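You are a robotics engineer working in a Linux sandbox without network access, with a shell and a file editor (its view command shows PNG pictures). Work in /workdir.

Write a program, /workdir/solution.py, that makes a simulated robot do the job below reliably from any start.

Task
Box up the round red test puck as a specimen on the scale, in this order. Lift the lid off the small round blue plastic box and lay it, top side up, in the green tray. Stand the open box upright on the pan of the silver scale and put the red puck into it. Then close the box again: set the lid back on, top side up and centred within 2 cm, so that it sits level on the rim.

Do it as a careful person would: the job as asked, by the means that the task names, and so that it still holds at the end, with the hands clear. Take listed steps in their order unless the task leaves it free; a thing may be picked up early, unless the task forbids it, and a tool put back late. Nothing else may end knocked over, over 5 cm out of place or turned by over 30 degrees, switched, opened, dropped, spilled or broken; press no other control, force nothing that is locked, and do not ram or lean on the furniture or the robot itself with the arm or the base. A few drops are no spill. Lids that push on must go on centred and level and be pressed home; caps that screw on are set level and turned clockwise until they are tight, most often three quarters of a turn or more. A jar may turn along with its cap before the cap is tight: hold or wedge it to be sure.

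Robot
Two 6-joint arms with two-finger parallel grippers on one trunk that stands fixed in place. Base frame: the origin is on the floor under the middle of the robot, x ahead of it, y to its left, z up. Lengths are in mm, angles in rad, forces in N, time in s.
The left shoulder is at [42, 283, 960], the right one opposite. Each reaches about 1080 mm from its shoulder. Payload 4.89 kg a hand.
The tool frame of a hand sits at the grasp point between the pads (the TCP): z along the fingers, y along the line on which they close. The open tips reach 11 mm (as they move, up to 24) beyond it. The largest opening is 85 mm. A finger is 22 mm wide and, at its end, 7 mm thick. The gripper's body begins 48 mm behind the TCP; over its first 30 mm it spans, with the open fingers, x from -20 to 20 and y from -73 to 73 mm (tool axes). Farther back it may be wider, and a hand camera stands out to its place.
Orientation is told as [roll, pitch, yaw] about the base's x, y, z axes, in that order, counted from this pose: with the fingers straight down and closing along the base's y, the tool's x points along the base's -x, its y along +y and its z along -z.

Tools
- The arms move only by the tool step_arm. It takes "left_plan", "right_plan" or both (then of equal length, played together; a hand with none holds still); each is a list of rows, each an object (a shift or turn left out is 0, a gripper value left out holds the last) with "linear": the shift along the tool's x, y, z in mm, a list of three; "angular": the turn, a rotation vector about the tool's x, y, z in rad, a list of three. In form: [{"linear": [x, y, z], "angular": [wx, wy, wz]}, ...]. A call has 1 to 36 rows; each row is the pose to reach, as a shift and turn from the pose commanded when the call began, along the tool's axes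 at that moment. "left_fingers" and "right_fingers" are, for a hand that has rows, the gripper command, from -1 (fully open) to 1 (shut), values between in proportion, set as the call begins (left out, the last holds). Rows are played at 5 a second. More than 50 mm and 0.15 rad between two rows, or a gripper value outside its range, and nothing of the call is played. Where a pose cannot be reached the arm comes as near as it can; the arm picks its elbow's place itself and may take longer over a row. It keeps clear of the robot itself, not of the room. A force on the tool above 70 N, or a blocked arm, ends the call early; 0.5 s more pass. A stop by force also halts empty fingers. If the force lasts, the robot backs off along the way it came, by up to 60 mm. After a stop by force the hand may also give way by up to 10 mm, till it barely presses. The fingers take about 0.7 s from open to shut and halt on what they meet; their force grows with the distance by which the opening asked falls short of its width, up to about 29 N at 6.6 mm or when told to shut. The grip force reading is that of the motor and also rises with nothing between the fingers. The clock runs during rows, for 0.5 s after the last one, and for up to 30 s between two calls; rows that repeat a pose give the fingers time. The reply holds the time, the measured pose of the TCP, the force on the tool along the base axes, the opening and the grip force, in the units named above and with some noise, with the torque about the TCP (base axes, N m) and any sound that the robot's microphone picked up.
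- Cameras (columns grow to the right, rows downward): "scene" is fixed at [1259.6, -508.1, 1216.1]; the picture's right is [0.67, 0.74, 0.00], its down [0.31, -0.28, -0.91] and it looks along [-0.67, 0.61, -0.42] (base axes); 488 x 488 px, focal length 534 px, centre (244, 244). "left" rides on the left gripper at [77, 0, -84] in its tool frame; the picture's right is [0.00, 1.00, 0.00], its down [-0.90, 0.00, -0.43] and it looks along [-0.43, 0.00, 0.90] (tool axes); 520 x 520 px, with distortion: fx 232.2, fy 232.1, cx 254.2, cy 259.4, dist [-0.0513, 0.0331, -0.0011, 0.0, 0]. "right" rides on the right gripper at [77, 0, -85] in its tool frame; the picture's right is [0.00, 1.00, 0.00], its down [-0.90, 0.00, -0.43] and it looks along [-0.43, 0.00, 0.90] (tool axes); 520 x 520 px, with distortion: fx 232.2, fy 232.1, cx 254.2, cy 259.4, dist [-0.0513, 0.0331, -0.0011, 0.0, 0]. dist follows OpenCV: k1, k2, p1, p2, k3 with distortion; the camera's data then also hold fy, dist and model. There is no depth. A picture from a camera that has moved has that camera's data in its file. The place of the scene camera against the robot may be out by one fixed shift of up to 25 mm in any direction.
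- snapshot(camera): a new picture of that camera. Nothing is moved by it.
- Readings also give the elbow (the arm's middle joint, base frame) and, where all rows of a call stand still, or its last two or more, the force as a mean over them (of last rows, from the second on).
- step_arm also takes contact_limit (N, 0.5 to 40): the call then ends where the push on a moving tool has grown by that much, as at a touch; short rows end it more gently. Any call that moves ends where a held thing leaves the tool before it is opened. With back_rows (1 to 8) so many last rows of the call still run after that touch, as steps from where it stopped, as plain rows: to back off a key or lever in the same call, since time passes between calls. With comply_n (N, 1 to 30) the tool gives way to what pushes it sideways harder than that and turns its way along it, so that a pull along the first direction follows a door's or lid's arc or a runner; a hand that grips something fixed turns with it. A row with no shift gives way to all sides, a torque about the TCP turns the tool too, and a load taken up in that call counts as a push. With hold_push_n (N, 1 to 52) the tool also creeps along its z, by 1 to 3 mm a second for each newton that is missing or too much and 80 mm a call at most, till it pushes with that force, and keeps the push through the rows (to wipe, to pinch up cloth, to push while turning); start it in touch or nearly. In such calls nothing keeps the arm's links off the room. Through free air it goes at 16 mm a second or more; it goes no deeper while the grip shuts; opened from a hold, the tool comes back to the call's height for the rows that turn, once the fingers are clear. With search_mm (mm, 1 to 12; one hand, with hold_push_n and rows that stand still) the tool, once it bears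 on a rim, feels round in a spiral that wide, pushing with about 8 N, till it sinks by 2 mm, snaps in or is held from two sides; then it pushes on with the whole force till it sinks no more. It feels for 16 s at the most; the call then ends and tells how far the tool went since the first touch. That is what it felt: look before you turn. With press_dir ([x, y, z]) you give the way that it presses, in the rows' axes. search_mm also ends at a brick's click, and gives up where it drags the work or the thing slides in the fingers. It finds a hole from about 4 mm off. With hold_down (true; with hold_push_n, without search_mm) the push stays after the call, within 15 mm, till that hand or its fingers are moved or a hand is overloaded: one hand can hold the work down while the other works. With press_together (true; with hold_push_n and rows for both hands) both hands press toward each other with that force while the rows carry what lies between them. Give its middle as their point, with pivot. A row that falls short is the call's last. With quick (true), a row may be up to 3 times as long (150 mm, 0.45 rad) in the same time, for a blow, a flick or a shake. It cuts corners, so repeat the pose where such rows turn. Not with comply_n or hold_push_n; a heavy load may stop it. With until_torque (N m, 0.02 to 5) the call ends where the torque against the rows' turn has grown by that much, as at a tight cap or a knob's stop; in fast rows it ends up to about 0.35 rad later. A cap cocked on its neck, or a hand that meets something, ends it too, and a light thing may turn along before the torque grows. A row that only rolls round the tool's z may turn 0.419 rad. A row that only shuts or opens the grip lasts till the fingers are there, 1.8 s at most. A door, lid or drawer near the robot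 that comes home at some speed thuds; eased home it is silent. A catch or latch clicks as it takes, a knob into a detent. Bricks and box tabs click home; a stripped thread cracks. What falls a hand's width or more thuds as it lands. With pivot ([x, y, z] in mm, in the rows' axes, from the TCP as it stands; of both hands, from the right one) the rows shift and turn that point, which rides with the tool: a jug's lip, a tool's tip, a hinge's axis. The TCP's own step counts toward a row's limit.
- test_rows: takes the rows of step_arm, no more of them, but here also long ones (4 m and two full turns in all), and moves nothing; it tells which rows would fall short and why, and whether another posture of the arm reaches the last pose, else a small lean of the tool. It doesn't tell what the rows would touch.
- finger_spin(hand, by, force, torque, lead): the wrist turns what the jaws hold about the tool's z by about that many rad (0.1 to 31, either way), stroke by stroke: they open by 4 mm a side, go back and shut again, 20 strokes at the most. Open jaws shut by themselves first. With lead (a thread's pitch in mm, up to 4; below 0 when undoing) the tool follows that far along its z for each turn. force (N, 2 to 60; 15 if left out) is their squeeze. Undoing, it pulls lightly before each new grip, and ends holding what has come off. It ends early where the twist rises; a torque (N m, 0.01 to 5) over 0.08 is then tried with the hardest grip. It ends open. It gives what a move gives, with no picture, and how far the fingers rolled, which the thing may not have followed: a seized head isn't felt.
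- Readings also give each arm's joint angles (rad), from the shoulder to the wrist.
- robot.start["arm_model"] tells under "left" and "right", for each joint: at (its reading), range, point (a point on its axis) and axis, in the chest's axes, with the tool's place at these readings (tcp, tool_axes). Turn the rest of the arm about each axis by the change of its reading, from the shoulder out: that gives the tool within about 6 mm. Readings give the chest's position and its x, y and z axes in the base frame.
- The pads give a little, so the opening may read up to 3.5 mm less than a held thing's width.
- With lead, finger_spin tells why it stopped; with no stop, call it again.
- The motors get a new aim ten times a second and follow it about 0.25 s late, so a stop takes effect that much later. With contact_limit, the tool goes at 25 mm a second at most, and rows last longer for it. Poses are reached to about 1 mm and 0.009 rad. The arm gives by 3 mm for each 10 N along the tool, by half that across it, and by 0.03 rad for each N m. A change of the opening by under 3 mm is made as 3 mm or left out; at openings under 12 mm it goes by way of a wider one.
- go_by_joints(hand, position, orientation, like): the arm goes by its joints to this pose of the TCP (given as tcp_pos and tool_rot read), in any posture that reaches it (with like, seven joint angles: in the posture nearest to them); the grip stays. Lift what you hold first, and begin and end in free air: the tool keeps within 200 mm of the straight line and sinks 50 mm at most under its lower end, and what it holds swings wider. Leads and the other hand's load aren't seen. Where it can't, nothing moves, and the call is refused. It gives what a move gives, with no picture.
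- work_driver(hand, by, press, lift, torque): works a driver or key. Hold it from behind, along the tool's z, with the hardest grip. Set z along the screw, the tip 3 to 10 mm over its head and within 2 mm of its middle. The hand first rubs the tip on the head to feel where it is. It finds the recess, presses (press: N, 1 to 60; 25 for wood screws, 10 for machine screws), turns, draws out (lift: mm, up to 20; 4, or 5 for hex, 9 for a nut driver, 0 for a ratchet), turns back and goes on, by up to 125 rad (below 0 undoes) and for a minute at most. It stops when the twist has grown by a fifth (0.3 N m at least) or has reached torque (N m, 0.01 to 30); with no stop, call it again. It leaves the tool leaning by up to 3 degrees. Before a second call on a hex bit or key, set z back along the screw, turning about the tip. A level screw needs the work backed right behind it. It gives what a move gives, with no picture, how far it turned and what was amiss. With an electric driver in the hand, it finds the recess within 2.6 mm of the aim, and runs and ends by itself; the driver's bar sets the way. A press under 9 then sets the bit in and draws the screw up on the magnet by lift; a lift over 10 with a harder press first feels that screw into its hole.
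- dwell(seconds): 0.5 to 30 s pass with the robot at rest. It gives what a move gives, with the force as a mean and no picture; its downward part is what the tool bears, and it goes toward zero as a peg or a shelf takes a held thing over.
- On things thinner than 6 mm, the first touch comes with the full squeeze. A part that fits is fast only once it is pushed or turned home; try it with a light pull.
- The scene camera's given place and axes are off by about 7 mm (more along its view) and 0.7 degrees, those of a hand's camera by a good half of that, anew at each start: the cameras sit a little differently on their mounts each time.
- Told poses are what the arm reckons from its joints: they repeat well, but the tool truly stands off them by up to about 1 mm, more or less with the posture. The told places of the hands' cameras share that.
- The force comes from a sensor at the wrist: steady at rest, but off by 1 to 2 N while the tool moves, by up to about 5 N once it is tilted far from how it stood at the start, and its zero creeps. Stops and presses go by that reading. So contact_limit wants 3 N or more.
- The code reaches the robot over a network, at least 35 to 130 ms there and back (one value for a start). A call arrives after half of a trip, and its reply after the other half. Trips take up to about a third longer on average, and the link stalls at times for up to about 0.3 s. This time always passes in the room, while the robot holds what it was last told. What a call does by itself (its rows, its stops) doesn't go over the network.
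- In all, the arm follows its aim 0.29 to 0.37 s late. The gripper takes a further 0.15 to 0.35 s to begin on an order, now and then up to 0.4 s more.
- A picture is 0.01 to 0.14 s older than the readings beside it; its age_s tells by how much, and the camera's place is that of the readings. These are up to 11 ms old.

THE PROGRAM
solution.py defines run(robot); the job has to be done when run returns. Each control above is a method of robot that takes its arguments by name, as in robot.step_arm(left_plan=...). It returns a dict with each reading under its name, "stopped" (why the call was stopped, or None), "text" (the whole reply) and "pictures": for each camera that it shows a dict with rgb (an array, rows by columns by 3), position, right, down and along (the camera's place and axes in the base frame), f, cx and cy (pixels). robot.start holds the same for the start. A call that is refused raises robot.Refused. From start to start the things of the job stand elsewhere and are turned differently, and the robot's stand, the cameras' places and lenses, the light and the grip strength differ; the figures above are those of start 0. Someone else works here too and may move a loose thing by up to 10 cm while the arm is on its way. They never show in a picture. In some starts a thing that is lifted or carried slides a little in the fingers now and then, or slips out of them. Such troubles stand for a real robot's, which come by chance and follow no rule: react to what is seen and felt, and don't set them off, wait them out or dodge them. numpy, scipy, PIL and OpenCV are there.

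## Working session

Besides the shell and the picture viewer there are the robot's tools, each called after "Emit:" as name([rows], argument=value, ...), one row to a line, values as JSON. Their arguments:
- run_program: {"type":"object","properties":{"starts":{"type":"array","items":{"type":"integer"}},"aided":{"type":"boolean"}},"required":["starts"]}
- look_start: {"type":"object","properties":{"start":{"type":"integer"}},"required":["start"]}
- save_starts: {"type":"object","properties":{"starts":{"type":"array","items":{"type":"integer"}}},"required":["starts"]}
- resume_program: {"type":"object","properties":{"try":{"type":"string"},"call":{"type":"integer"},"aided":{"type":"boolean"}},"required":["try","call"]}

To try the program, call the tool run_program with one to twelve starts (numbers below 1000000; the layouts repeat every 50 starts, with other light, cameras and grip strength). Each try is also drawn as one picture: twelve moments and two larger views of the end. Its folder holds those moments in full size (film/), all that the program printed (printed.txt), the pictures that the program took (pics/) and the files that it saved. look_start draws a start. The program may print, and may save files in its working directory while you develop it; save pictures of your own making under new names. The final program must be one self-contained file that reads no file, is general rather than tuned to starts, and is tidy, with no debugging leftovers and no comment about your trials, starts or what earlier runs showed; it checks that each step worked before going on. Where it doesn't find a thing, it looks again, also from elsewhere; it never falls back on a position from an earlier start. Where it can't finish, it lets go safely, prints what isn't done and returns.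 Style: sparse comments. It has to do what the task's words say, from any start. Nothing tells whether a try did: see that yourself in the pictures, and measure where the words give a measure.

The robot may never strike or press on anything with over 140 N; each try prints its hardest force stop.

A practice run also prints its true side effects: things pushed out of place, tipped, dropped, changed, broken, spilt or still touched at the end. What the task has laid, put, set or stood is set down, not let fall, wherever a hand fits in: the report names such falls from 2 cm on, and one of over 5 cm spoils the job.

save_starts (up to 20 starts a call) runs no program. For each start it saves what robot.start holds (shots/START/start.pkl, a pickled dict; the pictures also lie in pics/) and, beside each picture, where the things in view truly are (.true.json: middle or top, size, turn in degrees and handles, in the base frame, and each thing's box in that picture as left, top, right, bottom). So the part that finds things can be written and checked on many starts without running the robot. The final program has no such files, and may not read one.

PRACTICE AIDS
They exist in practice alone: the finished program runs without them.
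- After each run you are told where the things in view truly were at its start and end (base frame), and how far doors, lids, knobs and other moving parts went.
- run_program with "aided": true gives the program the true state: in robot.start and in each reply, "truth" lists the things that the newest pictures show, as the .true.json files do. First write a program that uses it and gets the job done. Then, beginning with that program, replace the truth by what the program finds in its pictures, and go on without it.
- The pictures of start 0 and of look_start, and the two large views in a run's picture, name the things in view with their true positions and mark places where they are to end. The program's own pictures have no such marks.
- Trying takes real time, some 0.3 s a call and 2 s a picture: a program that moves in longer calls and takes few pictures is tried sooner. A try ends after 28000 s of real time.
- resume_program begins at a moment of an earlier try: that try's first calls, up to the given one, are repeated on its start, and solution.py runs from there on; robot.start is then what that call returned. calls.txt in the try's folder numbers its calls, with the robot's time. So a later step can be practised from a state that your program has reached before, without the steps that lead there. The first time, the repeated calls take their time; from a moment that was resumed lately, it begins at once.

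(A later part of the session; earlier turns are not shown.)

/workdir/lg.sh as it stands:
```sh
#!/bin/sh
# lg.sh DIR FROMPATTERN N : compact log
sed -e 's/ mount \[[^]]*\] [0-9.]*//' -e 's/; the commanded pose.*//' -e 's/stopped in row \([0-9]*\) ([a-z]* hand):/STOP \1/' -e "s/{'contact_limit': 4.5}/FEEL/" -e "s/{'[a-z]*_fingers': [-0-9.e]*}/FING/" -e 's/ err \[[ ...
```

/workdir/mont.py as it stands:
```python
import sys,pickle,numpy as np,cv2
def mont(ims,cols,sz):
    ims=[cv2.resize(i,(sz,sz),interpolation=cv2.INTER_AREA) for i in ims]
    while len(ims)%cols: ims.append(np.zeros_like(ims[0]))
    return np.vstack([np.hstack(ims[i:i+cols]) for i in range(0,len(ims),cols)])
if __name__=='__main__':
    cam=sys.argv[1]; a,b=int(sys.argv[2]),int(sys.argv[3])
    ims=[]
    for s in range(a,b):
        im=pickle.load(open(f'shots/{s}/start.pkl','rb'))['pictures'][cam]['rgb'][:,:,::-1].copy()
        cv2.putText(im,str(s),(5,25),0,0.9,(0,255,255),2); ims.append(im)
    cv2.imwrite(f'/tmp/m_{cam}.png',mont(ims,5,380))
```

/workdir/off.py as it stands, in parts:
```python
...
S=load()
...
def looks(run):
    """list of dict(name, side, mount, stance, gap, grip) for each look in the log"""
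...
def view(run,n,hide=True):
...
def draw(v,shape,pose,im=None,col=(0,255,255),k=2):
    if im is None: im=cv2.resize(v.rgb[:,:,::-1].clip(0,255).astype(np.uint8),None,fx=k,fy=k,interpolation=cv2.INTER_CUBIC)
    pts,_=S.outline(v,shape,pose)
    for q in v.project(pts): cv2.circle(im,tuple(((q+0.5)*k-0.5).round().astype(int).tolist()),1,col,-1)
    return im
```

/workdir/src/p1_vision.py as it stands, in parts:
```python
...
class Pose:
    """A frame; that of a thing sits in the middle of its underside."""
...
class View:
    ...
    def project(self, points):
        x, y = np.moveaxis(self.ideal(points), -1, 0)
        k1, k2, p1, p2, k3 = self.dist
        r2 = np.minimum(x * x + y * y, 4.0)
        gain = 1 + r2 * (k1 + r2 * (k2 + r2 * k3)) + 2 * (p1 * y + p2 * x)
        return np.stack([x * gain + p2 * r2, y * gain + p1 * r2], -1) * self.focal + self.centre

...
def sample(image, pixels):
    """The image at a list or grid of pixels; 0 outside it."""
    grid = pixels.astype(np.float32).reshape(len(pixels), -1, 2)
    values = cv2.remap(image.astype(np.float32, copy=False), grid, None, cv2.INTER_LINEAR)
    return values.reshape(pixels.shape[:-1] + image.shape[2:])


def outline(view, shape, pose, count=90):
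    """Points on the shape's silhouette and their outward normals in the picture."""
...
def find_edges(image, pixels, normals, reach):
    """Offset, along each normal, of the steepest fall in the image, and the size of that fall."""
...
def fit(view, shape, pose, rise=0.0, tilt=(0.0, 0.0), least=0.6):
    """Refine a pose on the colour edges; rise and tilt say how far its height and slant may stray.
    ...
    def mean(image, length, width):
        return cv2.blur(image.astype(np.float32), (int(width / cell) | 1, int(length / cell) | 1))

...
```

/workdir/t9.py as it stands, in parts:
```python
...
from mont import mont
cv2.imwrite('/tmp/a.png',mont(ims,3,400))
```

Emit:
run_program(starts=[7,8,9,10,11,12,13,14,15,16,17,18])

```text
start 7: the program ran to its end; ended at 201 s after 124 calls; force stops 0; side effects: none; picture: runs/007_start7/film.png
truly, at the start (base frame, mm): tin lid middle [757.0, -92.0, 795.0], turned -45.0 degrees; parts tray middle [581.0, -62.0, 780.0], turned -65.0 degrees; round tin middle [757.0, -92.0, 775.0], turned -45.0 degrees; parts scale pan top [786.0, 201.0, 778.0], turned -42.0 degrees; test puck middle [852.0, -347.0, 772.0], turned -102.0 degrees; phone middle [636.0, 354.0, 764.0], turned -33.0 degrees; parts scale middle [774.0, 188.0, 769.0], turned -42.0 degrees; parts scale tare button middle [758.0, 87.0, 779.0], slid to -0.0 (shut 0.0, open 2.0); brass insert middle [852.0, -347.0, 781.0], slid to 0.0 (shut 0.0, open 5.0); pad cord middle [887.0, 388.0, 762.0]; charging pad middle [771.0, 502.0, 764.0], turned -45.0 degrees
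truly, at the end (base frame, mm): tin lid middle [787.0, 202.0, 813.0], turned -156.0 degrees; parts tray middle [582.0, -61.0, 780.0], turned -65.0 degrees; round tin middle [787.0, 202.0, 793.0], turned -24.0 degrees; parts scale pan top [786.0, 201.0, 778.0], turned -42.0 degrees; phone middle [636.0, 354.0, 764.0], turned -33.0 degrees; charging pad middle [771.0, 502.0, 764.0], turned -45.0 degrees
truly, parts that move: parts scale tare button slides from 0 (shut) to 2 (open) mm: -0 at the start, -0 to -0 on the way, -0 at the end; brass insert slides from 0 (shut) to 5 (open) mm: 0 at the start, 0 to 0 on the way, 0 at the end; green charger prongs turns from 0 (shut) to 90 (open) degrees: 0 at the start, 0 to 0 on the way, 0 at the end; orange charger prongs turns from 0 (shut) to 90 (open) degrees: 0 at the start, 0 to 0 on the way, 0 at the end; outlet switch turns from -12 (shut) to 12 (open) degrees: -12 at the start, -12 to -12 on the way, -12 at the end; left case latch turns from 0 (shut) to 80 (open) degrees: 0 at the start, 0 to 0 on the way, 0 at the end; carrying handle turns from 0 (shut) to 90 (open) degrees: 0 at the start, 0 to 0 on the way, 0 at the end
Trying again: this grip doesn't get the puck in the box.
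Done: the puck is boxed up on the scale.

start 8: the program ran to its end; ended at 183 s after 116 calls; force stops 0; side effects: none; picture: runs/007_start8/film.png
truly, at the start (base frame, mm): tin lid middle [686.0, -92.0, 795.0], turned -45.0 degrees; parts tray middle [560.0, -167.0, 780.0], turned -132.0 degrees; round tin middle [686.0, -92.0, 775.0], turned -45.0 degrees; parts scale pan top [716.0, 201.0, 778.0], turned -42.0 degrees; test puck middle [810.0, -378.0, 772.0], turned 13.0 degrees; parts scale tare button middle [687.0, 87.0, 779.0], slid to -0.0 (shut 0.0, open 2.0); parts scale middle [703.0, 188.0, 769.0], turned -42.0 degrees; brass insert middle [810.0, -378.0, 781.0], slid to 0.0 (shut 0.0, open 5.0); phone middle [566.0, 354.0, 764.0], turned -33.0 degrees; usb meter middle [870.0, -10.0, 765.0], turned 155.0 degrees
truly, at the end (base frame, mm): tin lid middle [719.0, 201.0, 813.0], turned -120.0 degrees; parts tray middle [560.0, -167.0, 780.0], turned -132.0 degrees; round tin middle [719.0, 201.0, 793.0], turned -22.0 degrees; parts scale pan top [716.0, 201.0, 778.0], turned -42.0 degrees; phone middle [566.0, 354.0, 764.0], turned -33.0 degrees; charging pad middle [700.0, 502.0, 764.0], turned -45.0 degrees; parts scale middle [703.0, 188.0, 769.0], turned -42.0 degrees
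truly, parts that move: parts scale tare button slides from 0 (shut) to 2 (open) mm: -0 at the start, -0 to -0 on the way, -0 at the end; brass insert slides from 0 (shut) to 5 (open) mm: 0 at the start, 0 to 0 on the way, 0 at the end; green charger prongs turns from 0 (shut) to 90 (open) degrees: 0 at the start, 0 to 0 on the way, 0 at the end; left case latch turns from 0 (shut) to 80 (open) degrees: 0 at the start, 0 to 0 on the way, 0 at the end; orange charger prongs turns from 0 (shut) to 90 (open) degrees: 0 at the start, 0 to 0 on the way, 0 at the end; outlet switch turns from -12 (shut) to 12 (open) degrees: -12 at the start, -12 to -12 on the way, -12 at the end; carrying handle turns from 0 (shut) to 90 (open) degrees: 0 at the start, 0 to 0 on the way, 0 at the end
Trying again: the puck slipped out of the fingers.
Done: the puck is boxed up on the scale.

start 9: the program ran to its end; ended at 155 s after 100 calls; force stops 0; side effects: none; picture: runs/007_start9/film.png
truly, at the start (base frame, mm): tin lid middle [721.0, -127.0, 795.0], turned -45.0 degrees; parts tray middle [540.0, 37.0, 780.0], turned 142.0 degrees; round tin middle [721.0, -127.0, 775.0], turned -45.0 degrees; parts scale pan top [751.0, 165.0, 778.0], turned -42.0 degrees; test puck middle [930.0, -421.0, 772.0], turned 127.0 degrees; phone middle [601.0, 318.0, 764.0], turned -33.0 degrees; parts scale middle [739.0, 152.0, 769.0], turned -42.0 degrees; parts scale tare button middle [722.0, 51.0, 779.0], slid to -0.0 (shut 0.0, open 2.0); brass insert middle [930.0, -421.0, 781.0], slid to 0.0 (shut 0.0, open 5.0); charging pad middle [735.0, 467.0, 764.0], turned -45.0 degrees; pad cord middle [851.0, 352.0, 762.0]
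truly, at the end (base frame, mm): tin lid middle [749.0, 165.0, 813.0], turned 24.0 degrees; parts tray middle [540.0, 37.0, 780.0], turned 142.0 degrees; round tin middle [749.0, 165.0, 793.0], turned -22.0 degrees; parts scale pan top [751.0, 165.0, 778.0], turned -42.0 degrees; phone middle [601.0, 318.0, 764.0], turned -33.0 degrees; charging pad middle [735.0, 467.0, 764.0], turned -45.0 degrees
truly, parts that move: parts scale tare button slides from 0 (shut) to 2 (open) mm: -0 at the start, -0 to -0 on the way, -0 at the end; brass insert slides from 0 (shut) to 5 (open) mm: 0 at the start, 0 to 0 on the way, 0 at the end; left case latch turns from 0 (shut) to 80 (open) degrees: 0 at the start, 0 to 0 on the way, 0 at the end; green charger prongs turns from 0 (shut) to 90 (open) degrees: 0 at the start, 0 to 0 on the way, 0 at the end; orange charger prongs turns from 0 (shut) to 90 (open) degrees: 0 at the start, 0 to 0 on the way, 0 at the end; case lid turns from 0 (shut) to 102 (open) degrees: -0 at the start, -0 to -0 on the way, -0 at the end; carrying handle turns from 0 (shut) to 90 (open) degrees: 0 at the start, 0 to 0 on the way, 0 at the end
Done: the puck is boxed up on the scale.

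start 10: the program ran to its end; ended at 572 s after 404 calls; force stops 0; side effects: none; picture: runs/007_start10/film.png
truly, at the start (base frame, mm): tin lid middle [792.0, -57.0, 795.0], turned -45.0 degrees; parts tray middle [647.0, -88.0, 780.0], turned -61.0 degrees; round tin middle [792.0, -57.0, 775.0], turned -45.0 degrees; parts scale pan top [822.0, 236.0, 778.0], turned -42.0 degrees; test puck middle [873.0, 46.0, 772.0], turned 88.0 degrees; parts scale middle [810.0, 223.0, 769.0], turned -42.0 degrees; phone middle [672.0, 389.0, 764.0], turned -33.0 degrees; parts scale tare button middle [793.0, 122.0, 779.0], slid to -0.0 (shut 0.0, open 2.0); pad cord middle [922.0, 423.0, 762.0]; charging pad middle [806.0, 537.0, 764.0], turned -45.0 degrees; brass insert middle [873.0, 46.0, 781.0], slid to 0.0 (shut 0.0, open 5.0); usb charger middle [1036.0, 152.0, 775.0], turned -25.0 degrees; usb plug middle [1045.0, 369.0, 764.0], turned 174.0 degrees
truly, at the end (base frame, mm): tin lid middle [647.0, -89.0, 769.0], turned -76.0 degrees; parts tray middle [647.0, -88.0, 780.0], turned -61.0 degrees; round tin middle [821.0, 235.0, 793.0], turned -20.0 degrees; parts scale pan top [822.0, 236.0, 778.0], turned -42.0 degrees; test puck middle [746.0, 47.0, 772.0], turned 46.0 degrees; phone middle [672.0, 389.0, 764.0], turned -33.0 degrees
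truly, parts that move: parts scale tare button slides from 0 (shut) to 2 (open) mm: -0 at the start, -0 to -0 on the way, -0 at the end; brass insert slides from 0 (shut) to 5 (open) mm: 0 at the start, 0 to 0 on the way, 0 at the end; left case latch turns from 0 (shut) to 80 (open) degrees: 0 at the start, 0 to 0 on the way, 0 at the end; green charger prongs turns from 0 (shut) to 90 (open) degrees: 0 at the start, 0 to 0 on the way, 0 at the end; orange charger prongs turns from 0 (shut) to 90 (open) degrees: 0 at the start, 0 to 0 on the way, 0 at the end; outlet switch turns from -12 (shut) to 12 (open) degrees: -12 at the start, -12 to -12 on the way, -12 at the end
Trying again: the box has left the pan.
Trying again: the box has left the pan.
Trying again: the box has left the pan.
Trying again: the box has moved.
Not done: box on the pan, puck in the box, lid on the box.

start 11: the program ran to its end; ended at 196 s after 124 calls; force stops 0; side effects: none; picture: runs/007_start11/film.png
truly, at the start (base frame, mm): tin lid middle [757.0, -92.0, 795.0], turned -45.0 degrees; parts tray middle [594.0, -24.0, 780.0], turned 67.0 degrees; round tin middle [757.0, -92.0, 775.0], turned -45.0 degrees; parts scale pan top [786.0, 201.0, 778.0], turned -42.0 degrees; test puck middle [1008.0, -195.0, 772.0], turned -64.0 degrees; phone middle [636.0, 354.0, 764.0], turned -33.0 degrees; parts scale tare button middle [758.0, 87.0, 779.0], slid to -0.0 (shut 0.0, open 2.0); parts scale middle [774.0, 188.0, 769.0], turned -42.0 degrees
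truly, at the end (base frame, mm): tin lid middle [791.0, 200.0, 813.0], turned 87.0 degrees; parts tray middle [595.0, -25.0, 780.0], turned 67.0 degrees; round tin middle [790.0, 200.0, 793.0], turned -23.0 degrees; parts scale pan top [786.0, 201.0, 778.0], turned -42.0 degrees; phone middle [636.0, 354.0, 764.0], turned -33.0 degrees; charging pad middle [771.0, 502.0, 764.0], turned -45.0 degrees
truly, parts that move: parts scale tare button slides from 0 (shut) to 2 (open) mm: -0 at the start, -0 to -0 on the way, -0 at the end; left case latch turns from 0 (shut) to 80 (open) degrees: 0 at the start, 0 to 0 on the way, 0 at the end; brass insert slides from 0 (shut) to 5 (open) mm: 0 at the start, 0 to 0 on the way, 0 at the end; green charger prongs turns from 0 (shut) to 90 (open) degrees: 0 at the start, 0 to 0 on the way, 0 at the end; orange charger prongs turns from 0 (shut) to 90 (open) degrees: 0 at the start, 0 to 0 on the way, 0 at the end; case lid turns from 0 (shut) to 102 (open) degrees: -0 at the start, -0 to -0 on the way, -0 at the end; carrying handle turns from 0 (shut) to 90 (open) degrees: 0 at the start, 0 to 0 on the way, 0 at the end
Done: the puck is boxed up on the scale.

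start 12: the program ran to its end; ended at 264 s after 179 calls; force stops 0; side effects: none; picture: runs/007_start12/film.png
truly, at the start (base frame, mm): tin lid middle [757.0, -92.0, 795.0], turned -45.0 degrees; parts tray middle [561.0, -98.0, 780.0], turned 15.0 degrees; round tin middle [757.0, -92.0, 775.0], turned -45.0 degrees; parts scale pan top [786.0, 201.0, 778.0], turned -42.0 degrees; test puck middle [910.0, -190.0, 772.0], turned -16.0 degrees; parts scale tare button middle [758.0, 87.0, 779.0], slid to -0.0 (shut 0.0, open 2.0); parts scale middle [774.0, 187.0, 769.0], turned -42.0 degrees; phone middle [636.0, 354.0, 764.0], turned -33.0 degrees; brass insert middle [910.0, -190.0, 781.0], slid to 0.0 (shut 0.0, open 5.0); pad cord middle [887.0, 387.0, 762.0]
truly, at the end (base frame, mm): tin lid middle [784.0, 200.0, 813.0], turned -75.0 degrees; parts tray middle [561.0, -98.0, 780.0], turned 15.0 degrees; round tin middle [784.0, 199.0, 793.0], turned -19.0 degrees; parts scale pan top [786.0, 201.0, 778.0], turned -42.0 degrees; phone middle [636.0, 354.0, 764.0], turned -33.0 degrees
truly, parts that move: parts scale tare button slides from 0 (shut) to 2 (open) mm: -0 at the start, -0 to -0 on the way, -0 at the end; brass insert slides from 0 (shut) to 5 (open) mm: 0 at the start, 0 to 0 on the way, 0 at the end; left case latch turns from 0 (shut) to 80 (open) degrees: 0 at the start, 0 to 0 on the way, 0 at the end; green charger prongs turns from 0 (shut) to 90 (open) degrees: 0 at the start, 0 to 0 on the way, 0 at the end; orange charger prongs turns from 0 (shut) to 90 (open) degrees: 0 at the start, 0 to 0 on the way, 0 at the end; carrying handle turns from 0 (shut) to 90 (open) degrees: 0 at the start,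 0 to 0 on the way, 0 at the end
Trying again: the box has moved.
Trying again: this grip doesn't get the puck in the box.
Trying again: this grip doesn't get the puck in the box.
Trying again: this grip doesn't get the puck in the box.
Done: the puck is boxed up on the scale.

start 13: the program ran to its end; ended at 176 s after 111 calls; force stops 0; side effects: none; picture: runs/007_start13/film.png
truly, at the start (base frame, mm): tin lid middle [757.0, -21.0, 795.0], turned -45.0 degrees; parts tray middle [497.0, 210.0, 780.0], turned -45.0 degrees; round tin middle [757.0, -21.0, 775.0], turned -45.0 degrees; parts scale pan top [786.0, 271.0, 778.0], turned -42.0 degrees; test puck middle [861.0, 113.0, 772.0], turned 62.0 degrees; phone middle [636.0, 424.0, 764.0], turned -33.0 degrees; charging pad middle [771.0, 573.0, 764.0], turned -45.0 degrees; parts scale middle [774.0, 258.0, 769.0], turned -42.0 degrees; parts scale tare button middle [758.0, 157.0, 779.0], slid to -0.0 (shut 0.0, open 2.0); pad cord middle [887.0, 458.0, 762.0]; brass insert middle [861.0, 113.0, 781.0], slid to 0.0 (shut 0.0, open 5.0); usb meter middle [941.0, 61.0, 765.0], turned 155.0 degrees
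truly, at the end (base frame, mm): tin lid middle [784.0, 278.0, 813.0], turned -144.0 degrees; parts tray middle [499.0, 210.0, 780.0], turned -46.0 degrees; round tin middle [785.0, 278.0, 793.0], turned -21.0 degrees; parts scale pan top [786.0, 271.0, 778.0], turned -42.0 degrees; phone middle [636.0, 424.0, 764.0], turned -33.0 degrees
truly, parts that move: parts scale tare button slides from 0 (shut) to 2 (open) mm: -0 at the start, -0 to -0 on the way, -0 at the end; brass insert slides from 0 (shut) to 5 (open) mm: 0 at the start, 0 to 0 on the way, 0 at the end; green charger prongs turns from 0 (shut) to 90 (open) degrees: 0 at the start, 0 to 0 on the way, 0 at the end; orange charger prongs turns from 0 (shut) to 90 (open) degrees: 0 at the start, 0 to 0 on the way, 0 at the end; outlet switch turns from -12 (shut) to 12 (open) degrees: -12 at the start, -12 to -12 on the way, -12 at the end; left case latch turns from 0 (shut) to 80 (open) degrees: 0 at the start, 0 to 0 on the way, 0 at the end
Trying again: the puck slipped out of the fingers.
Done: the puck is boxed up on the scale.

start 14: the program ran to its end; ended at 297 s after 180 calls; force stops 0; side effects: none; picture: runs/007_start14/film.png
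truly, at the start (base frame, mm): tin lid middle [721.0, -127.0, 795.0], turned -45.0 degrees; parts tray middle [491.0, 57.0, 780.0], turned -86.0 degrees; round tin middle [721.0, -127.0, 775.0], turned -45.0 degrees; parts scale pan top [751.0, 165.0, 778.0], turned -42.0 degrees; test puck middle [751.0, -250.0, 772.0], turned -16.0 degrees; parts scale tare button middle [722.0, 51.0, 779.0], slid to -0.0 (shut 0.0, open 2.0); phone middle [601.0, 318.0, 764.0], turned -33.0 degrees; parts scale middle [739.0, 152.0, 769.0], turned -42.0 degrees; brass insert middle [751.0, -250.0, 781.0], slid to 0.0 (shut 0.0, open 5.0); pad cord middle [851.0, 352.0, 762.0]
truly, at the end (base frame, mm): tin lid middle [751.0, 164.0, 813.0], turned -24.0 degrees; parts tray middle [490.0, 57.0, 780.0], turned -86.0 degrees; round tin middle [751.0, 164.0, 793.0], turned -24.0 degrees; parts scale pan top [751.0, 165.0, 778.0], turned -42.0 degrees; phone middle [601.0, 318.0, 764.0], turned -33.0 degrees; charging pad middle [735.0, 467.0, 764.0], turned -45.0 degrees
truly, parts that move: parts scale tare button slides from 0 (shut) to 2 (open) mm: -0 at the start, -0 to -0 on the way, -0 at the end; brass insert slides from 0 (shut) to 5 (open) mm: 0 at the start, 0 to 0 on the way, 0 at the end; green charger prongs turns from 0 (shut) to 90 (open) degrees: 0 at the start, 0 to 0 on the way, 0 at the end; orange charger prongs turns from 0 (shut) to 90 (open) degrees: 0 at the start, 0 to 0 on the way, 0 at the end; outlet switch turns from -12 (shut) to 12 (open) degrees: -12 at the start, -12 to -12 on the way, -12 at the end; left case latch turns from 0 (shut) to 80 (open) degrees: 0 at the start, 0 to 0 on the way, 0 at the end
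Trying again: the puck slipped out of the fingers.
Trying again: the puck isn't between the fingers.
Trying again: the puck has moved.
Trying again: the puck has moved.
Trying again: the puck has moved.
Trying again: the puck has moved.
Trying again: the puck has moved.
Trying again: the puck has moved.
Trying again: the puck has moved.
Trying again: the puck has moved.
Trying again: the puck has moved.
Done: the puck is boxed up on the scale.

start 15: the program ran to its end; ended at 154 s after 98 calls; force stops 0; side effects: none; picture: runs/007_start15/film.png
truly, at the start (base frame, mm): tin lid middle [792.0, -57.0, 795.0], turned -45.0 degrees; parts tray middle [449.0, 121.0, 780.0], turned 132.0 degrees; round tin middle [792.0, -57.0, 775.0], turned -45.0 degrees; parts scale pan top [822.0, 236.0, 778.0], turned -42.0 degrees; test puck middle [663.0, -31.0, 772.0], turned -153.0 degrees; phone middle [672.0, 389.0, 764.0], turned -33.0 degrees; brass insert middle [663.0, -31.0, 781.0], slid to 0.0 (shut 0.0, open 5.0); parts scale middle [810.0, 223.0, 769.0], turned -42.0 degrees; parts scale tare button middle [793.0, 122.0, 779.0], slid to -0.0 (shut 0.0, open 2.0); charging pad middle [806.0, 537.0, 764.0], turned -45.0 degrees
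truly, at the end (base frame, mm): tin lid middle [822.0, 236.0, 813.0], turned -121.0 degrees; parts tray middle [449.0, 121.0, 780.0], turned 132.0 degrees; round tin middle [822.0, 236.0, 793.0], turned -25.0 degrees; parts scale pan top [822.0, 236.0, 778.0], turned -42.0 degrees; phone middle [672.0, 389.0, 764.0], turned -33.0 degrees
truly, parts that move: brass insert slides from 0 (shut) to 5 (open) mm: 0 at the start, 0 to 0 on the way, 0 at the end; parts scale tare button slides from 0 (shut) to 2 (open) mm: -0 at the start, -0 to -0 on the way, -0 at the end; green charger prongs turns from 0 (shut) to 90 (open) degrees: 0 at the start, 0 to 0 on the way, 0 at the end; orange charger prongs turns from 0 (shut) to 90 (open) degrees: 0 at the start, 0 to 0 on the way, 0 at the end; outlet switch turns from -12 (shut) to 12 (open) degrees: -12 at the start, -12 to -12 on the way, -12 at the end
Done: the puck is boxed up on the scale.

start 16: the program ran to its end; ended at 208 s after 132 calls; force stops 0; side effects: none; picture: runs/007_start16/film.png
truly, at the start (base frame, mm): tin lid middle [757.0, -92.0, 795.0], turned -45.0 degrees; parts tray middle [463.0, 25.0, 780.0], turned 3.0 degrees; round tin middle [757.0, -92.0, 775.0], turned -45.0 degrees; parts scale pan top [786.0, 201.0, 778.0], turned -42.0 degrees; test puck middle [1030.0, -145.0, 772.0], turned -31.0 degrees; phone middle [636.0, 354.0, 764.0], turned -33.0 degrees; parts scale middle [774.0, 188.0, 769.0], turned -42.0 degrees; parts scale tare button middle [758.0, 87.0, 779.0], slid to -0.0 (shut 0.0, open 2.0)
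truly, at the end (base frame, mm): tin lid middle [786.0, 202.0, 813.0], turned -111.0 degrees; parts tray middle [463.0, 25.0, 780.0], turned 3.0 degrees; round tin middle [787.0, 201.0, 793.0], turned -23.0 degrees; parts scale pan top [786.0, 201.0, 778.0], turned -42.0 degrees; phone middle [636.0, 354.0, 764.0], turned -33.0 degrees
truly, parts that move: parts scale tare button slides from 0 (shut) to 2 (open) mm: -0 at the start, -0 to -0 on the way, -0 at the end; brass insert slides from 0 (shut) to 5 (open) mm: 0 at the start, 0 to 0 on the way, 0 at the end; green charger prongs turns from 0 (shut) to 90 (open) degrees: 0 at the start, 0 to 0 on the way, 0 at the end; orange charger prongs turns from 0 (shut) to 90 (open) degrees: 0 at the start, 0 to 0 on the way, 0 at the end; case lid turns from 0 (shut) to 102 (open) degrees: -0 at the start, -0 to -0 on the way, -0 at the end; left case latch turns from 0 (shut) to 80 (open) degrees: 0 at the start, 0 to 0 on the way, 0 at the end; carrying handle turns from 0 (shut) to 90 (open) degrees: 0 at the start, 0 to 0 on the way, 0 at the end; outlet switch turns from -12 (shut) to 12 (open) degrees: -12 at the start, -12 to -12 on the way, -12 at the end
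Done: the puck is boxed up on the scale.

start 17: the program ran to its end; ended at 206 s after 134 calls; force stops 0; side effects: none; picture: runs/007_start17/film.png
truly, at the start (base frame, mm): tin lid middle [720.0, -150.0, 795.0], turned -90.0 degrees; parts tray middle [601.0, 224.0, 780.0], turned -104.0 degrees; round tin middle [720.0, -150.0, 775.0], turned -90.0 degrees; parts scale pan top [948.0, 36.0, 778.0], turned -87.0 degrees; test puck middle [615.0, -233.0, 772.0], turned 31.0 degrees; brass insert middle [615.0, -233.0, 781.0], slid to 0.0 (shut 0.0, open 5.0)
truly, at the end (base frame, mm): tin lid middle [927.0, 47.0, 813.0], turned -79.0 degrees; parts tray middle [601.0, 224.0, 780.0], turned -104.0 degrees; round tin middle [926.0, 47.0, 793.0], turned -73.0 degrees; parts scale pan top [948.0, 36.0, 778.0], turned -87.0 degrees; left case latch middle [843.0, -543.0, 894.0], turned to 0.0 degrees (shut 0.0, open 80.0)
truly, parts that move: brass insert slides from 0 (shut) to 5 (open) mm: 0 at the start, 0 to 0 on the way, 0 at the end; left case latch turns from 0 (shut) to 80 (open) degrees: 0 at the start, 0 to 0 on the way, 0 at the end; parts scale tare button slides from 0 (shut) to 2 (open) mm: -0 at the start, -0 to -0 on the way, -0 at the end; green charger prongs turns from 0 (shut) to 90 (open) degrees: 0 at the start, 0 to 0 on the way, 0 at the end; orange charger prongs turns from 0 (shut) to 90 (open) degrees: 0 at the start, 0 to 0 on the way, 0 at the end
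Trying again: the puck has moved.
Trying again: this grip doesn't get the lid on the box.
Done: the puck is boxed up on the scale.

start 18: the program ran to its end; ended at 160 s after 104 calls; force stops 0; side effects: none; picture: runs/007_start18/film.png
truly, at the start (base frame, mm): tin lid middle [721.0, -57.0, 795.0], turned -45.0 degrees; parts tray middle [537.0, 73.0, 780.0], turned -150.0 degrees; round tin middle [721.0, -57.0, 775.0], turned -45.0 degrees; parts scale pan top [751.0, 236.0, 778.0], turned -42.0 degrees; test puck middle [854.0, -355.0, 772.0], turned 2.0 degrees; parts scale tare button middle [722.0, 122.0, 779.0], slid to -0.0 (shut 0.0, open 2.0); parts scale middle [739.0, 223.0, 769.0], turned -42.0 degrees; phone middle [601.0, 389.0, 764.0], turned -33.0 degrees
truly, at the end (base frame, mm): tin lid middle [751.0, 240.0, 813.0], turned -30.0 degrees; parts tray middle [537.0, 73.0, 780.0], turned -150.0 degrees; round tin middle [752.0, 239.0, 793.0], turned -22.0 degrees; parts scale pan top [751.0, 236.0, 778.0], turned -42.0 degrees; phone middle [601.0, 389.0, 764.0], turned -33.0 degrees; charging pad middle [735.0, 537.0, 764.0], turned -45.0 degrees
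truly, parts that move: parts scale tare button slides from 0 (shut) to 2 (open) mm: -0 at the start, -0 to -0 on the way, -0 at the end; brass insert slides from 0 (shut) to 5 (open) mm: 0 at the start, 0 to 0 on the way, 0 at the end; left case latch turns from 0 (shut) to 80 (open) degrees: 0 at the start, 0 to 0 on the way, 0 at the end; green charger prongs turns from 0 (shut) to 90 (open) degrees: 0 at the start, 0 to 0 on the way, 0 at the end; orange charger prongs turns from 0 (shut) to 90 (open) degrees: 0 at the start, 0 to 0 on the way, 0 at the end
Done: the puck is boxed up on the scale.
```

```bash
cd /workdir && ./lg.sh 007_start10 "transfer box" 400 | grep -E "seen scale|seen box|sight|^>> (transfer|check)|!! transfer" | head -40; echo ====; ./lg.sh 007_start14 "slipped" 400 | grep -E "look|seen|fit|route|!! transfer" | head -90
```

```text
>> transfer box on the pan
 seen scale [798.4 211.1 760.3] tilt 0.00 s 0.73
 seen box [792.5 -57.6 760.3] tilt 0.00 s 0.88
 seen box [791.8 -57.2 760.3] tilt 0.00 s 0.68
 sight on the pan [798.4 211.1 760.3] tilt 0.00 s 0.73
>> check left box on the pan
 seen box [800.3 211.1 778.3] tilt 0.00 s 0.58
 seen scale [821.3 234.9 760.3] tilt 0.00 s 0.71
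>> transfer puck in the box
 fit sight box [798.7 211.5 778.3] tilt 0.00 s 0.77
 sight in the box [798.7 211.5 778.3] tilt 0.00 s 0.77
!! transfer the box has left the pan
 sight on the table [846.3 13.2 760.3] tilt 0.00 s 0.00
>> transfer box on the pan
 seen scale [798.4 211.1 760.3] tilt 0.00 s 0.73
 seen box [800.2 210.8 778.3] tilt 0.00 s 0.58
 seen box [798.6 211.6 778.3] tilt 0.00 s 0.81
 sight on the pan [798.4 211.1 760.3] tilt 0.00 s 0.73
>> check left box on the pan
 seen box [800. 209.5 778.3] tilt 0.00 s 0.62
 seen scale [821.3 234.9 760.3] tilt 0.00 s 0.70
>> transfer box on the pan
 seen scale [799.2 210.5 760.3] tilt 0.00 s 0.77
 seen box [800. 209.5 778.3] tilt 0.00 s 0.57
 seen box [798.3 210.4 778.3] tilt 0.00 s 0.81
 sight on the pan [799.2 210.5 760.3] tilt 0.00 s 0.77
>> check left box on the pan
 seen box [801. 210.1 778.3] tilt 0.00 s 0.59
 seen scale [822.1 234.2 760.3] tilt 0.00 s 0.70
>> transfer box on the pan
 seen scale [798.9 210.7 760.3] tilt 0.00 s 0.76
 seen box [801.4 209.9 778.3] tilt 0.00 s 0.60
 seen box [799.6 210.5 778.3] tilt 0.00 s 0.76
 sight on the pan [798.9 210.7 760.3] tilt 0.00 s 0.76
>> check left box on the pan
 seen box [800.2 209.3 778.3] tilt 0.00 s 0.56
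 seen scale [821.8 234.5 760.3] tilt 0.00 s 0.72
>> transfer box on the pan
 seen scale [798.7 210.9 760.3] tilt 0.00 s 0.73
 seen box [800.5 209.2 778.3] tilt 0.00 s 0.62
====
!! transfer the puck slipped out of the fingers
 route right twist -0.84 lean 0.00 in the box
 look 23 right 
 seen puck [ 751.2 -238.7 759.9] tilt 0.00 s 0.81
 route right twist 0.00 lean 0.00 in the box
 look 24 right 
 seen puck [ 751.5 -238.3 759.9] tilt 0.00 s 0.94
 look 25 right 
 fit pick puck [ 751.5 -238.3 759.9] tilt 0.00 s 0.00
!! transfer the puck isn't between the fingers
 route right twist 0.84 lean -0.00 in the box
 look 26 right 
 seen puck [ 771.4 -308.2 759.9] tilt 0.00 s 0.76
 look 27 right 
 seen puck [ 778.8 -304.4 754.1] tilt 0.39 s 1.00
 route right twist -2.50 lean -0.39 in the box
 look 28 right 
 seen puck [ 769.7 -307.1 759.9] tilt 0.00 s 1.00
!! transfer the puck has moved
 route right twist 0.14 lean -0.00 in the box
 look 29 right 
 seen puck [ 779.1 -305. 754. ] tilt 0.38 s 1.00
 route right twist -2.54 lean -0.38 in the box
 look 30 right 
 seen puck [ 769.5 -307.4 759.9] tilt 0.00 s 0.88
!! transfer the puck has moved
 route right twist 0.14 lean -0.00 in the box
 look 31 right 
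 seen puck [ 778.7 -305.1 754.5] tilt 0.38 s 1.00
 route right twist 0.61 lean 0.38 in the box
 look 32 right 
 seen puck [ 772.5 -305.9 759.9] tilt 0.00 s 0.98
!! transfer the puck has moved
 route right twist 0.00 lean 0.00 in the box
 look 33 right 
 seen puck [ 778.2 -305. 754.6] tilt 0.38 s 1.00
 route right twist -2.56 lean -0.38 in the box
 look 34 right 
 seen puck [ 769.8 -307.3 759.9] tilt 0.00 s 0.94
!! transfer the puck has moved
 route right twist 0.14 lean -0.00 in the box
 look 35 right 
 seen puck [ 778.8 -305.1 753.7] tilt 0.38 s 1.00
 route right twist -2.53 lean -0.38 in the box
 look 36 right 
 seen puck [ 769.7 -307.3 759.9] tilt 0.00 s 0.89
!! transfer the puck has moved
 route right twist 0.14 lean -0.00 in the box
 look 37 right 
 seen puck [ 778.3 -304.8 754.5] tilt 0.38 s 0.99
 route right twist -2.52 lean -0.38 in the box
 look 38 right 
 seen puck [ 769.6 -307.3 759.9] tilt 0.00 s 0.91
!! transfer the puck has moved
 route right twist 0.14 lean -0.00 in the box
 look 39 right 
 seen puck [ 778.6 -305.1 753.9] tilt 0.39 s 0.99
 route right twist -2.54 lean -0.39 in the box
 look 40 right 
 seen puck [ 769.9 -307.1 759.9] tilt 0.00 s 0.92
!! transfer the puck has moved
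 route right twist 0.14 lean -0.00 in the box
 look 41 right 
 seen puck [ 778.6 -305.1 754. ] tilt 0.37 s 1.00
 route right twist 0.62 lean 0.37 in the box
 look 42 right 
 seen puck [ 772.4 -306.2 759.9] tilt 0.00 s 0.98
!! transfer the puck has moved
 route right twist -0.28 lean -0.00 in the box
 look 43 right 
 seen puck [ 778.4 -305.2 754.8] tilt 0.37 s 1.00
 route right twist 0.57 lean 0.37 in the box
 look 44 right 
 seen puck [ 772.1 -306.3 759.9] tilt 0.00 s 0.98
!! transfer the puck has moved
 route right twist -0.14 lean -0.00 in the box
 look 45 right 
 seen puck [ 771. -307.8 759.9] tilt 0.00 s 0.76
 route right twist -0.14 lean 0.00 in the box
 look 46 right 
 seen puck [ 772.1 -307.5 759.9] tilt 0.00 s 0.96
 look 47 right 
 fit pick puck [ 772.3 -307.4 759.9] tilt 0.00 s 0.92
 look 48 right grip [ 0.4 -0.2 34.2] lean -0.018 s 0.90
 look 49 right grip [ 0.1 -0.1 34.9] lean -0.041 s 0.87
 fit sight box [750.6 165.4 777.9] tilt 0.00 s 0.84
 look 50 right grip [ 1.4 -0.3 33.5] lean 0.001 s 0.86
 fit line_up box [750.5 164.9 777.9] tilt 0.00 s 0.78
 look 51 right 
 seen box [752.5 165.2 777.9] tilt 0.00 s 0.79
```

```bash
cd /workdir && cat > lk.py <<'E'
"""lk.py COLS SIZE run:n[:crop] ...  montage of looks"""
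import sys
from off import *
from mont import mont
ims=[]
for a in sys.argv[3:]:
    f=a.split(':'); L=looks(f[0])[int(f[1])-1]
    im=cv2.imread(f'runs/{f[0]}/pics/{L["name"]}.png')
    if len(f)>2:
        h=int(f[2]); y=int(f[3]) if len(f)>3 else 270
        im=cv2.resize(im[y-h:y+h,254-h:254+h],(520,520),interpolation=cv2.INTER_CUBIC)
    cv2.putText(im,a,(5,20),0,0.6,(0,255,255),1); ims.append(im)
cv2.imwrite('/tmp/a.png',mont(ims,int(sys.argv[1]),int(sys.argv[2])))
E
./lg.sh 007_start10 "transfer box" 30 | grep -E "look|seen"; python3 lk.py 3 500 007_start10:13 007_start10:15 007_start10:19 007_start14:29:70:230 007_start14:30:90:280 007_start14:47:110:300
```

```text
 look 13 left 
 seen scale [798.4 211.1 760.3] tilt 0.00 s 0.73
 look 14 left 
 seen box [792.5 -57.6 760.3] tilt 0.00 s 0.88
 look 15 left 
 seen box [791.8 -57.2 760.3] tilt 0.00 s 0.68
 look 16 left 
 look 17 left grip [-0.4 0.1 27. ] lean -0.033 s 0.76
 look 18 left grip [-0.3 -0. 27.1] lean -0.037 s 0.86
```

View /tmp/a.png

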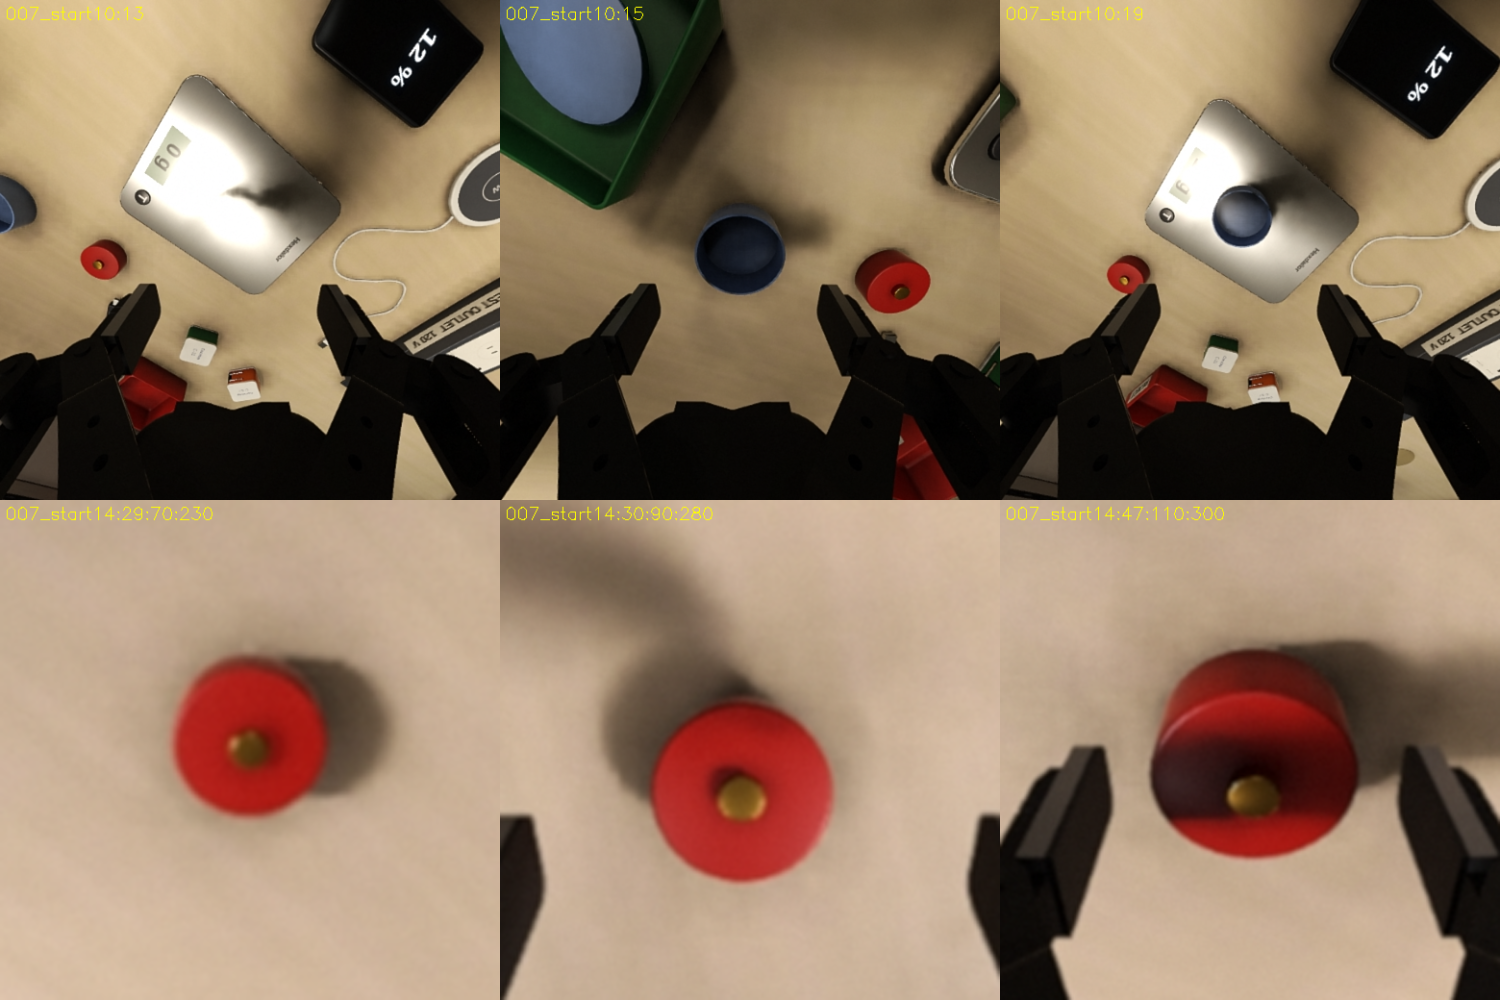

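```bash
cd /workdir && cat > t11.py <<'E'
from off import *
from mont import mont
np.set_printoptions(precision=1,suppress=True,linewidth=200)
ims=[]
for run,n,sh,at in (('007_start14',29,S.PUCK,(772,-307,759.9)),('007_start14',45,S.PUCK,(772,-307,759.9)),('007_start10',19,S.BOX,(800,211,778.3)),('007_start10',15,S.BOX,(792,-57,760.3)),('007_start10',14,S.BOX,(792,-57,760.3)),('007_start14',51,S.BOX,(752,165,777.9))):
    v,tool,mount,p,L=view(run,n)
    q=S.fit(v,sh,S.Pose(np.array(at,float)))
    pts,nm=S.outline(v,sh,q); px=v.project(pts)
    off,f=S.find_edges(v.tints[sh.colour],px,nm,3)
    e=px+off[:,None]*nm
    ins,out=(S.sample(v.masks[sh.colour],e+k*nm)>.5 for k in(-3,3))
    print(run,n,q.at,q.score,'\n off',(off+.25)[::4],'\n fall',f[::4].round(),'\n in',ins.mean(),'out',out.mean())
    im=draw(v,sh,q,k=5)
    for a,i,o in zip(e,ins,out): cv2.circle(im,tuple(((a+.5)*5-.5).round().astype(int).tolist()),2,(0,255,0) if i and not o else (255,0,255),-1)
    x,y=(v.project(q.at+[0,0,15])*5).astype(int); h=280 if n==15 else 200
    ims.append(cv2.resize(im[max(y-h,0):y+h,max(x-h,0):x+h],(500,500)))
cv2.imwrite('/tmp/a.png',mont(ims,3,480))
E
python3 t11.py
```

```text
007_start14 29 [ 772.  -308.1  759.9] 0.7555555555555555 
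 off [ 0.2  0.1 -0.2 -0.6 -0.3 -0.2 -0.2 -0.2 -0.1 -0.1 -0.1  0.1  0.1 -0.4 -0.8 -1.3 -2.7 -3.2 -3.2 -2.6 -1.5 -0.1 -0. ] 
 fall [58. 58. 59. 58. 59. 56. 56. 58. 57. 57. 55. 54. 50. 47. 42. 37. 37. 39. 40. 45. 51. 56. 57.] 
 in 1.0 out 0.0
007_start14 45 [ 772.  -307.9  759.9] 0.7444444444444445 
 off [ 0.1 -0.1 -0.1 -0.5 -0.6 -0.3 -0.3 -0.3 -0.1 -0.1 -0.1  0.   0.1 -0.2 -0.7 -1.8 -3.2 -3.  -3.1 -2.5 -1.2 -0.1  0.1] 
 fall [59. 59. 59. 58. 58. 61. 60. 58. 58. 58. 55. 53. 51. 51. 44. 38. 39. 43. 42. 43. 49. 55. 58.] 
 in 1.0 out 0.0
007_start10 19 [801.  211.3 778.3] 0.5666666666666667 
 off [-0.2 -2.6 -2.6  0.4 -0.1 -0.3 -0.3 -0.1  0.2  0.6  0.9  3.1  3.6  3.8 -1.3 -1.8 -2.4 -2.7  1.3 -0.9  0.2  0.4 -0. ] 
 fall [15. 12.  9.  9. 15. 17. 17. 12. 13. 13. 12.  1. -1. -1.  9.  9.  6.  7.  7.  9. 13. 13. 20.] 
 in 0.8777777777777778 out 0.0
007_start10 15 [792.9 -57.3 760.3] 0.6777777777777778 
 off [-0.  -0.2  0.1  0.2 -0.1 -0.  -0.2 -0.1 -1.   0.1  0.   0.3  0.5 -1.5  0.1  0.1  0.2  0.1  0.2  0.3 -3.2  0.2  0.2] 
 fall [26. 25. 31. 28. 29. 29. 25. 28. 18. 26. 24. 25. 21. 16. 11. 10. 11. 11. 10.  7. 15. 19. 26.] 
 in 0.7333333333333333 out 0.0
007_start10 14 [793.6 -57.8 760.3] 0.8777777777777778 
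 off [ 0.5  0.3  0.2  0.2 -0.  -0.1 -0.3  0.1  0.1 -0.1  0.3  0.3  0.8  0.5 -0.6 -1.7  0.4  0.7  0.7 -1.4 -0.4  0.6  0.3] 
 fall [23. 27. 28. 29. 29. 29. 24. 24. 25. 21. 26. 22. 20. 20. 19. 12. 11. 11. 11. 12. 19. 18. 23.] 
 in 0.9222222222222223 out 0.0
007_start14 51 [753.2 165.2 777.9] 0.7222222222222222 
 off [ 2.1  1.9  1.3  1.1  0.7  0.5  0.5  0.5  0.4  0.4  0.2  0.6  0.3 -0.1  0.2  0.7  0.8  1.3  1.2 -2.  -0.   2.   2.2] 
 fall [20. 23. 21. 22. 22. 18. 19. 17. 16. 17. 14. 13. 20. 23. 21. 17. 14. 13. 11. 10. 17. 20. 19.] 
 in 1.0 out 0.022222222222222223
```

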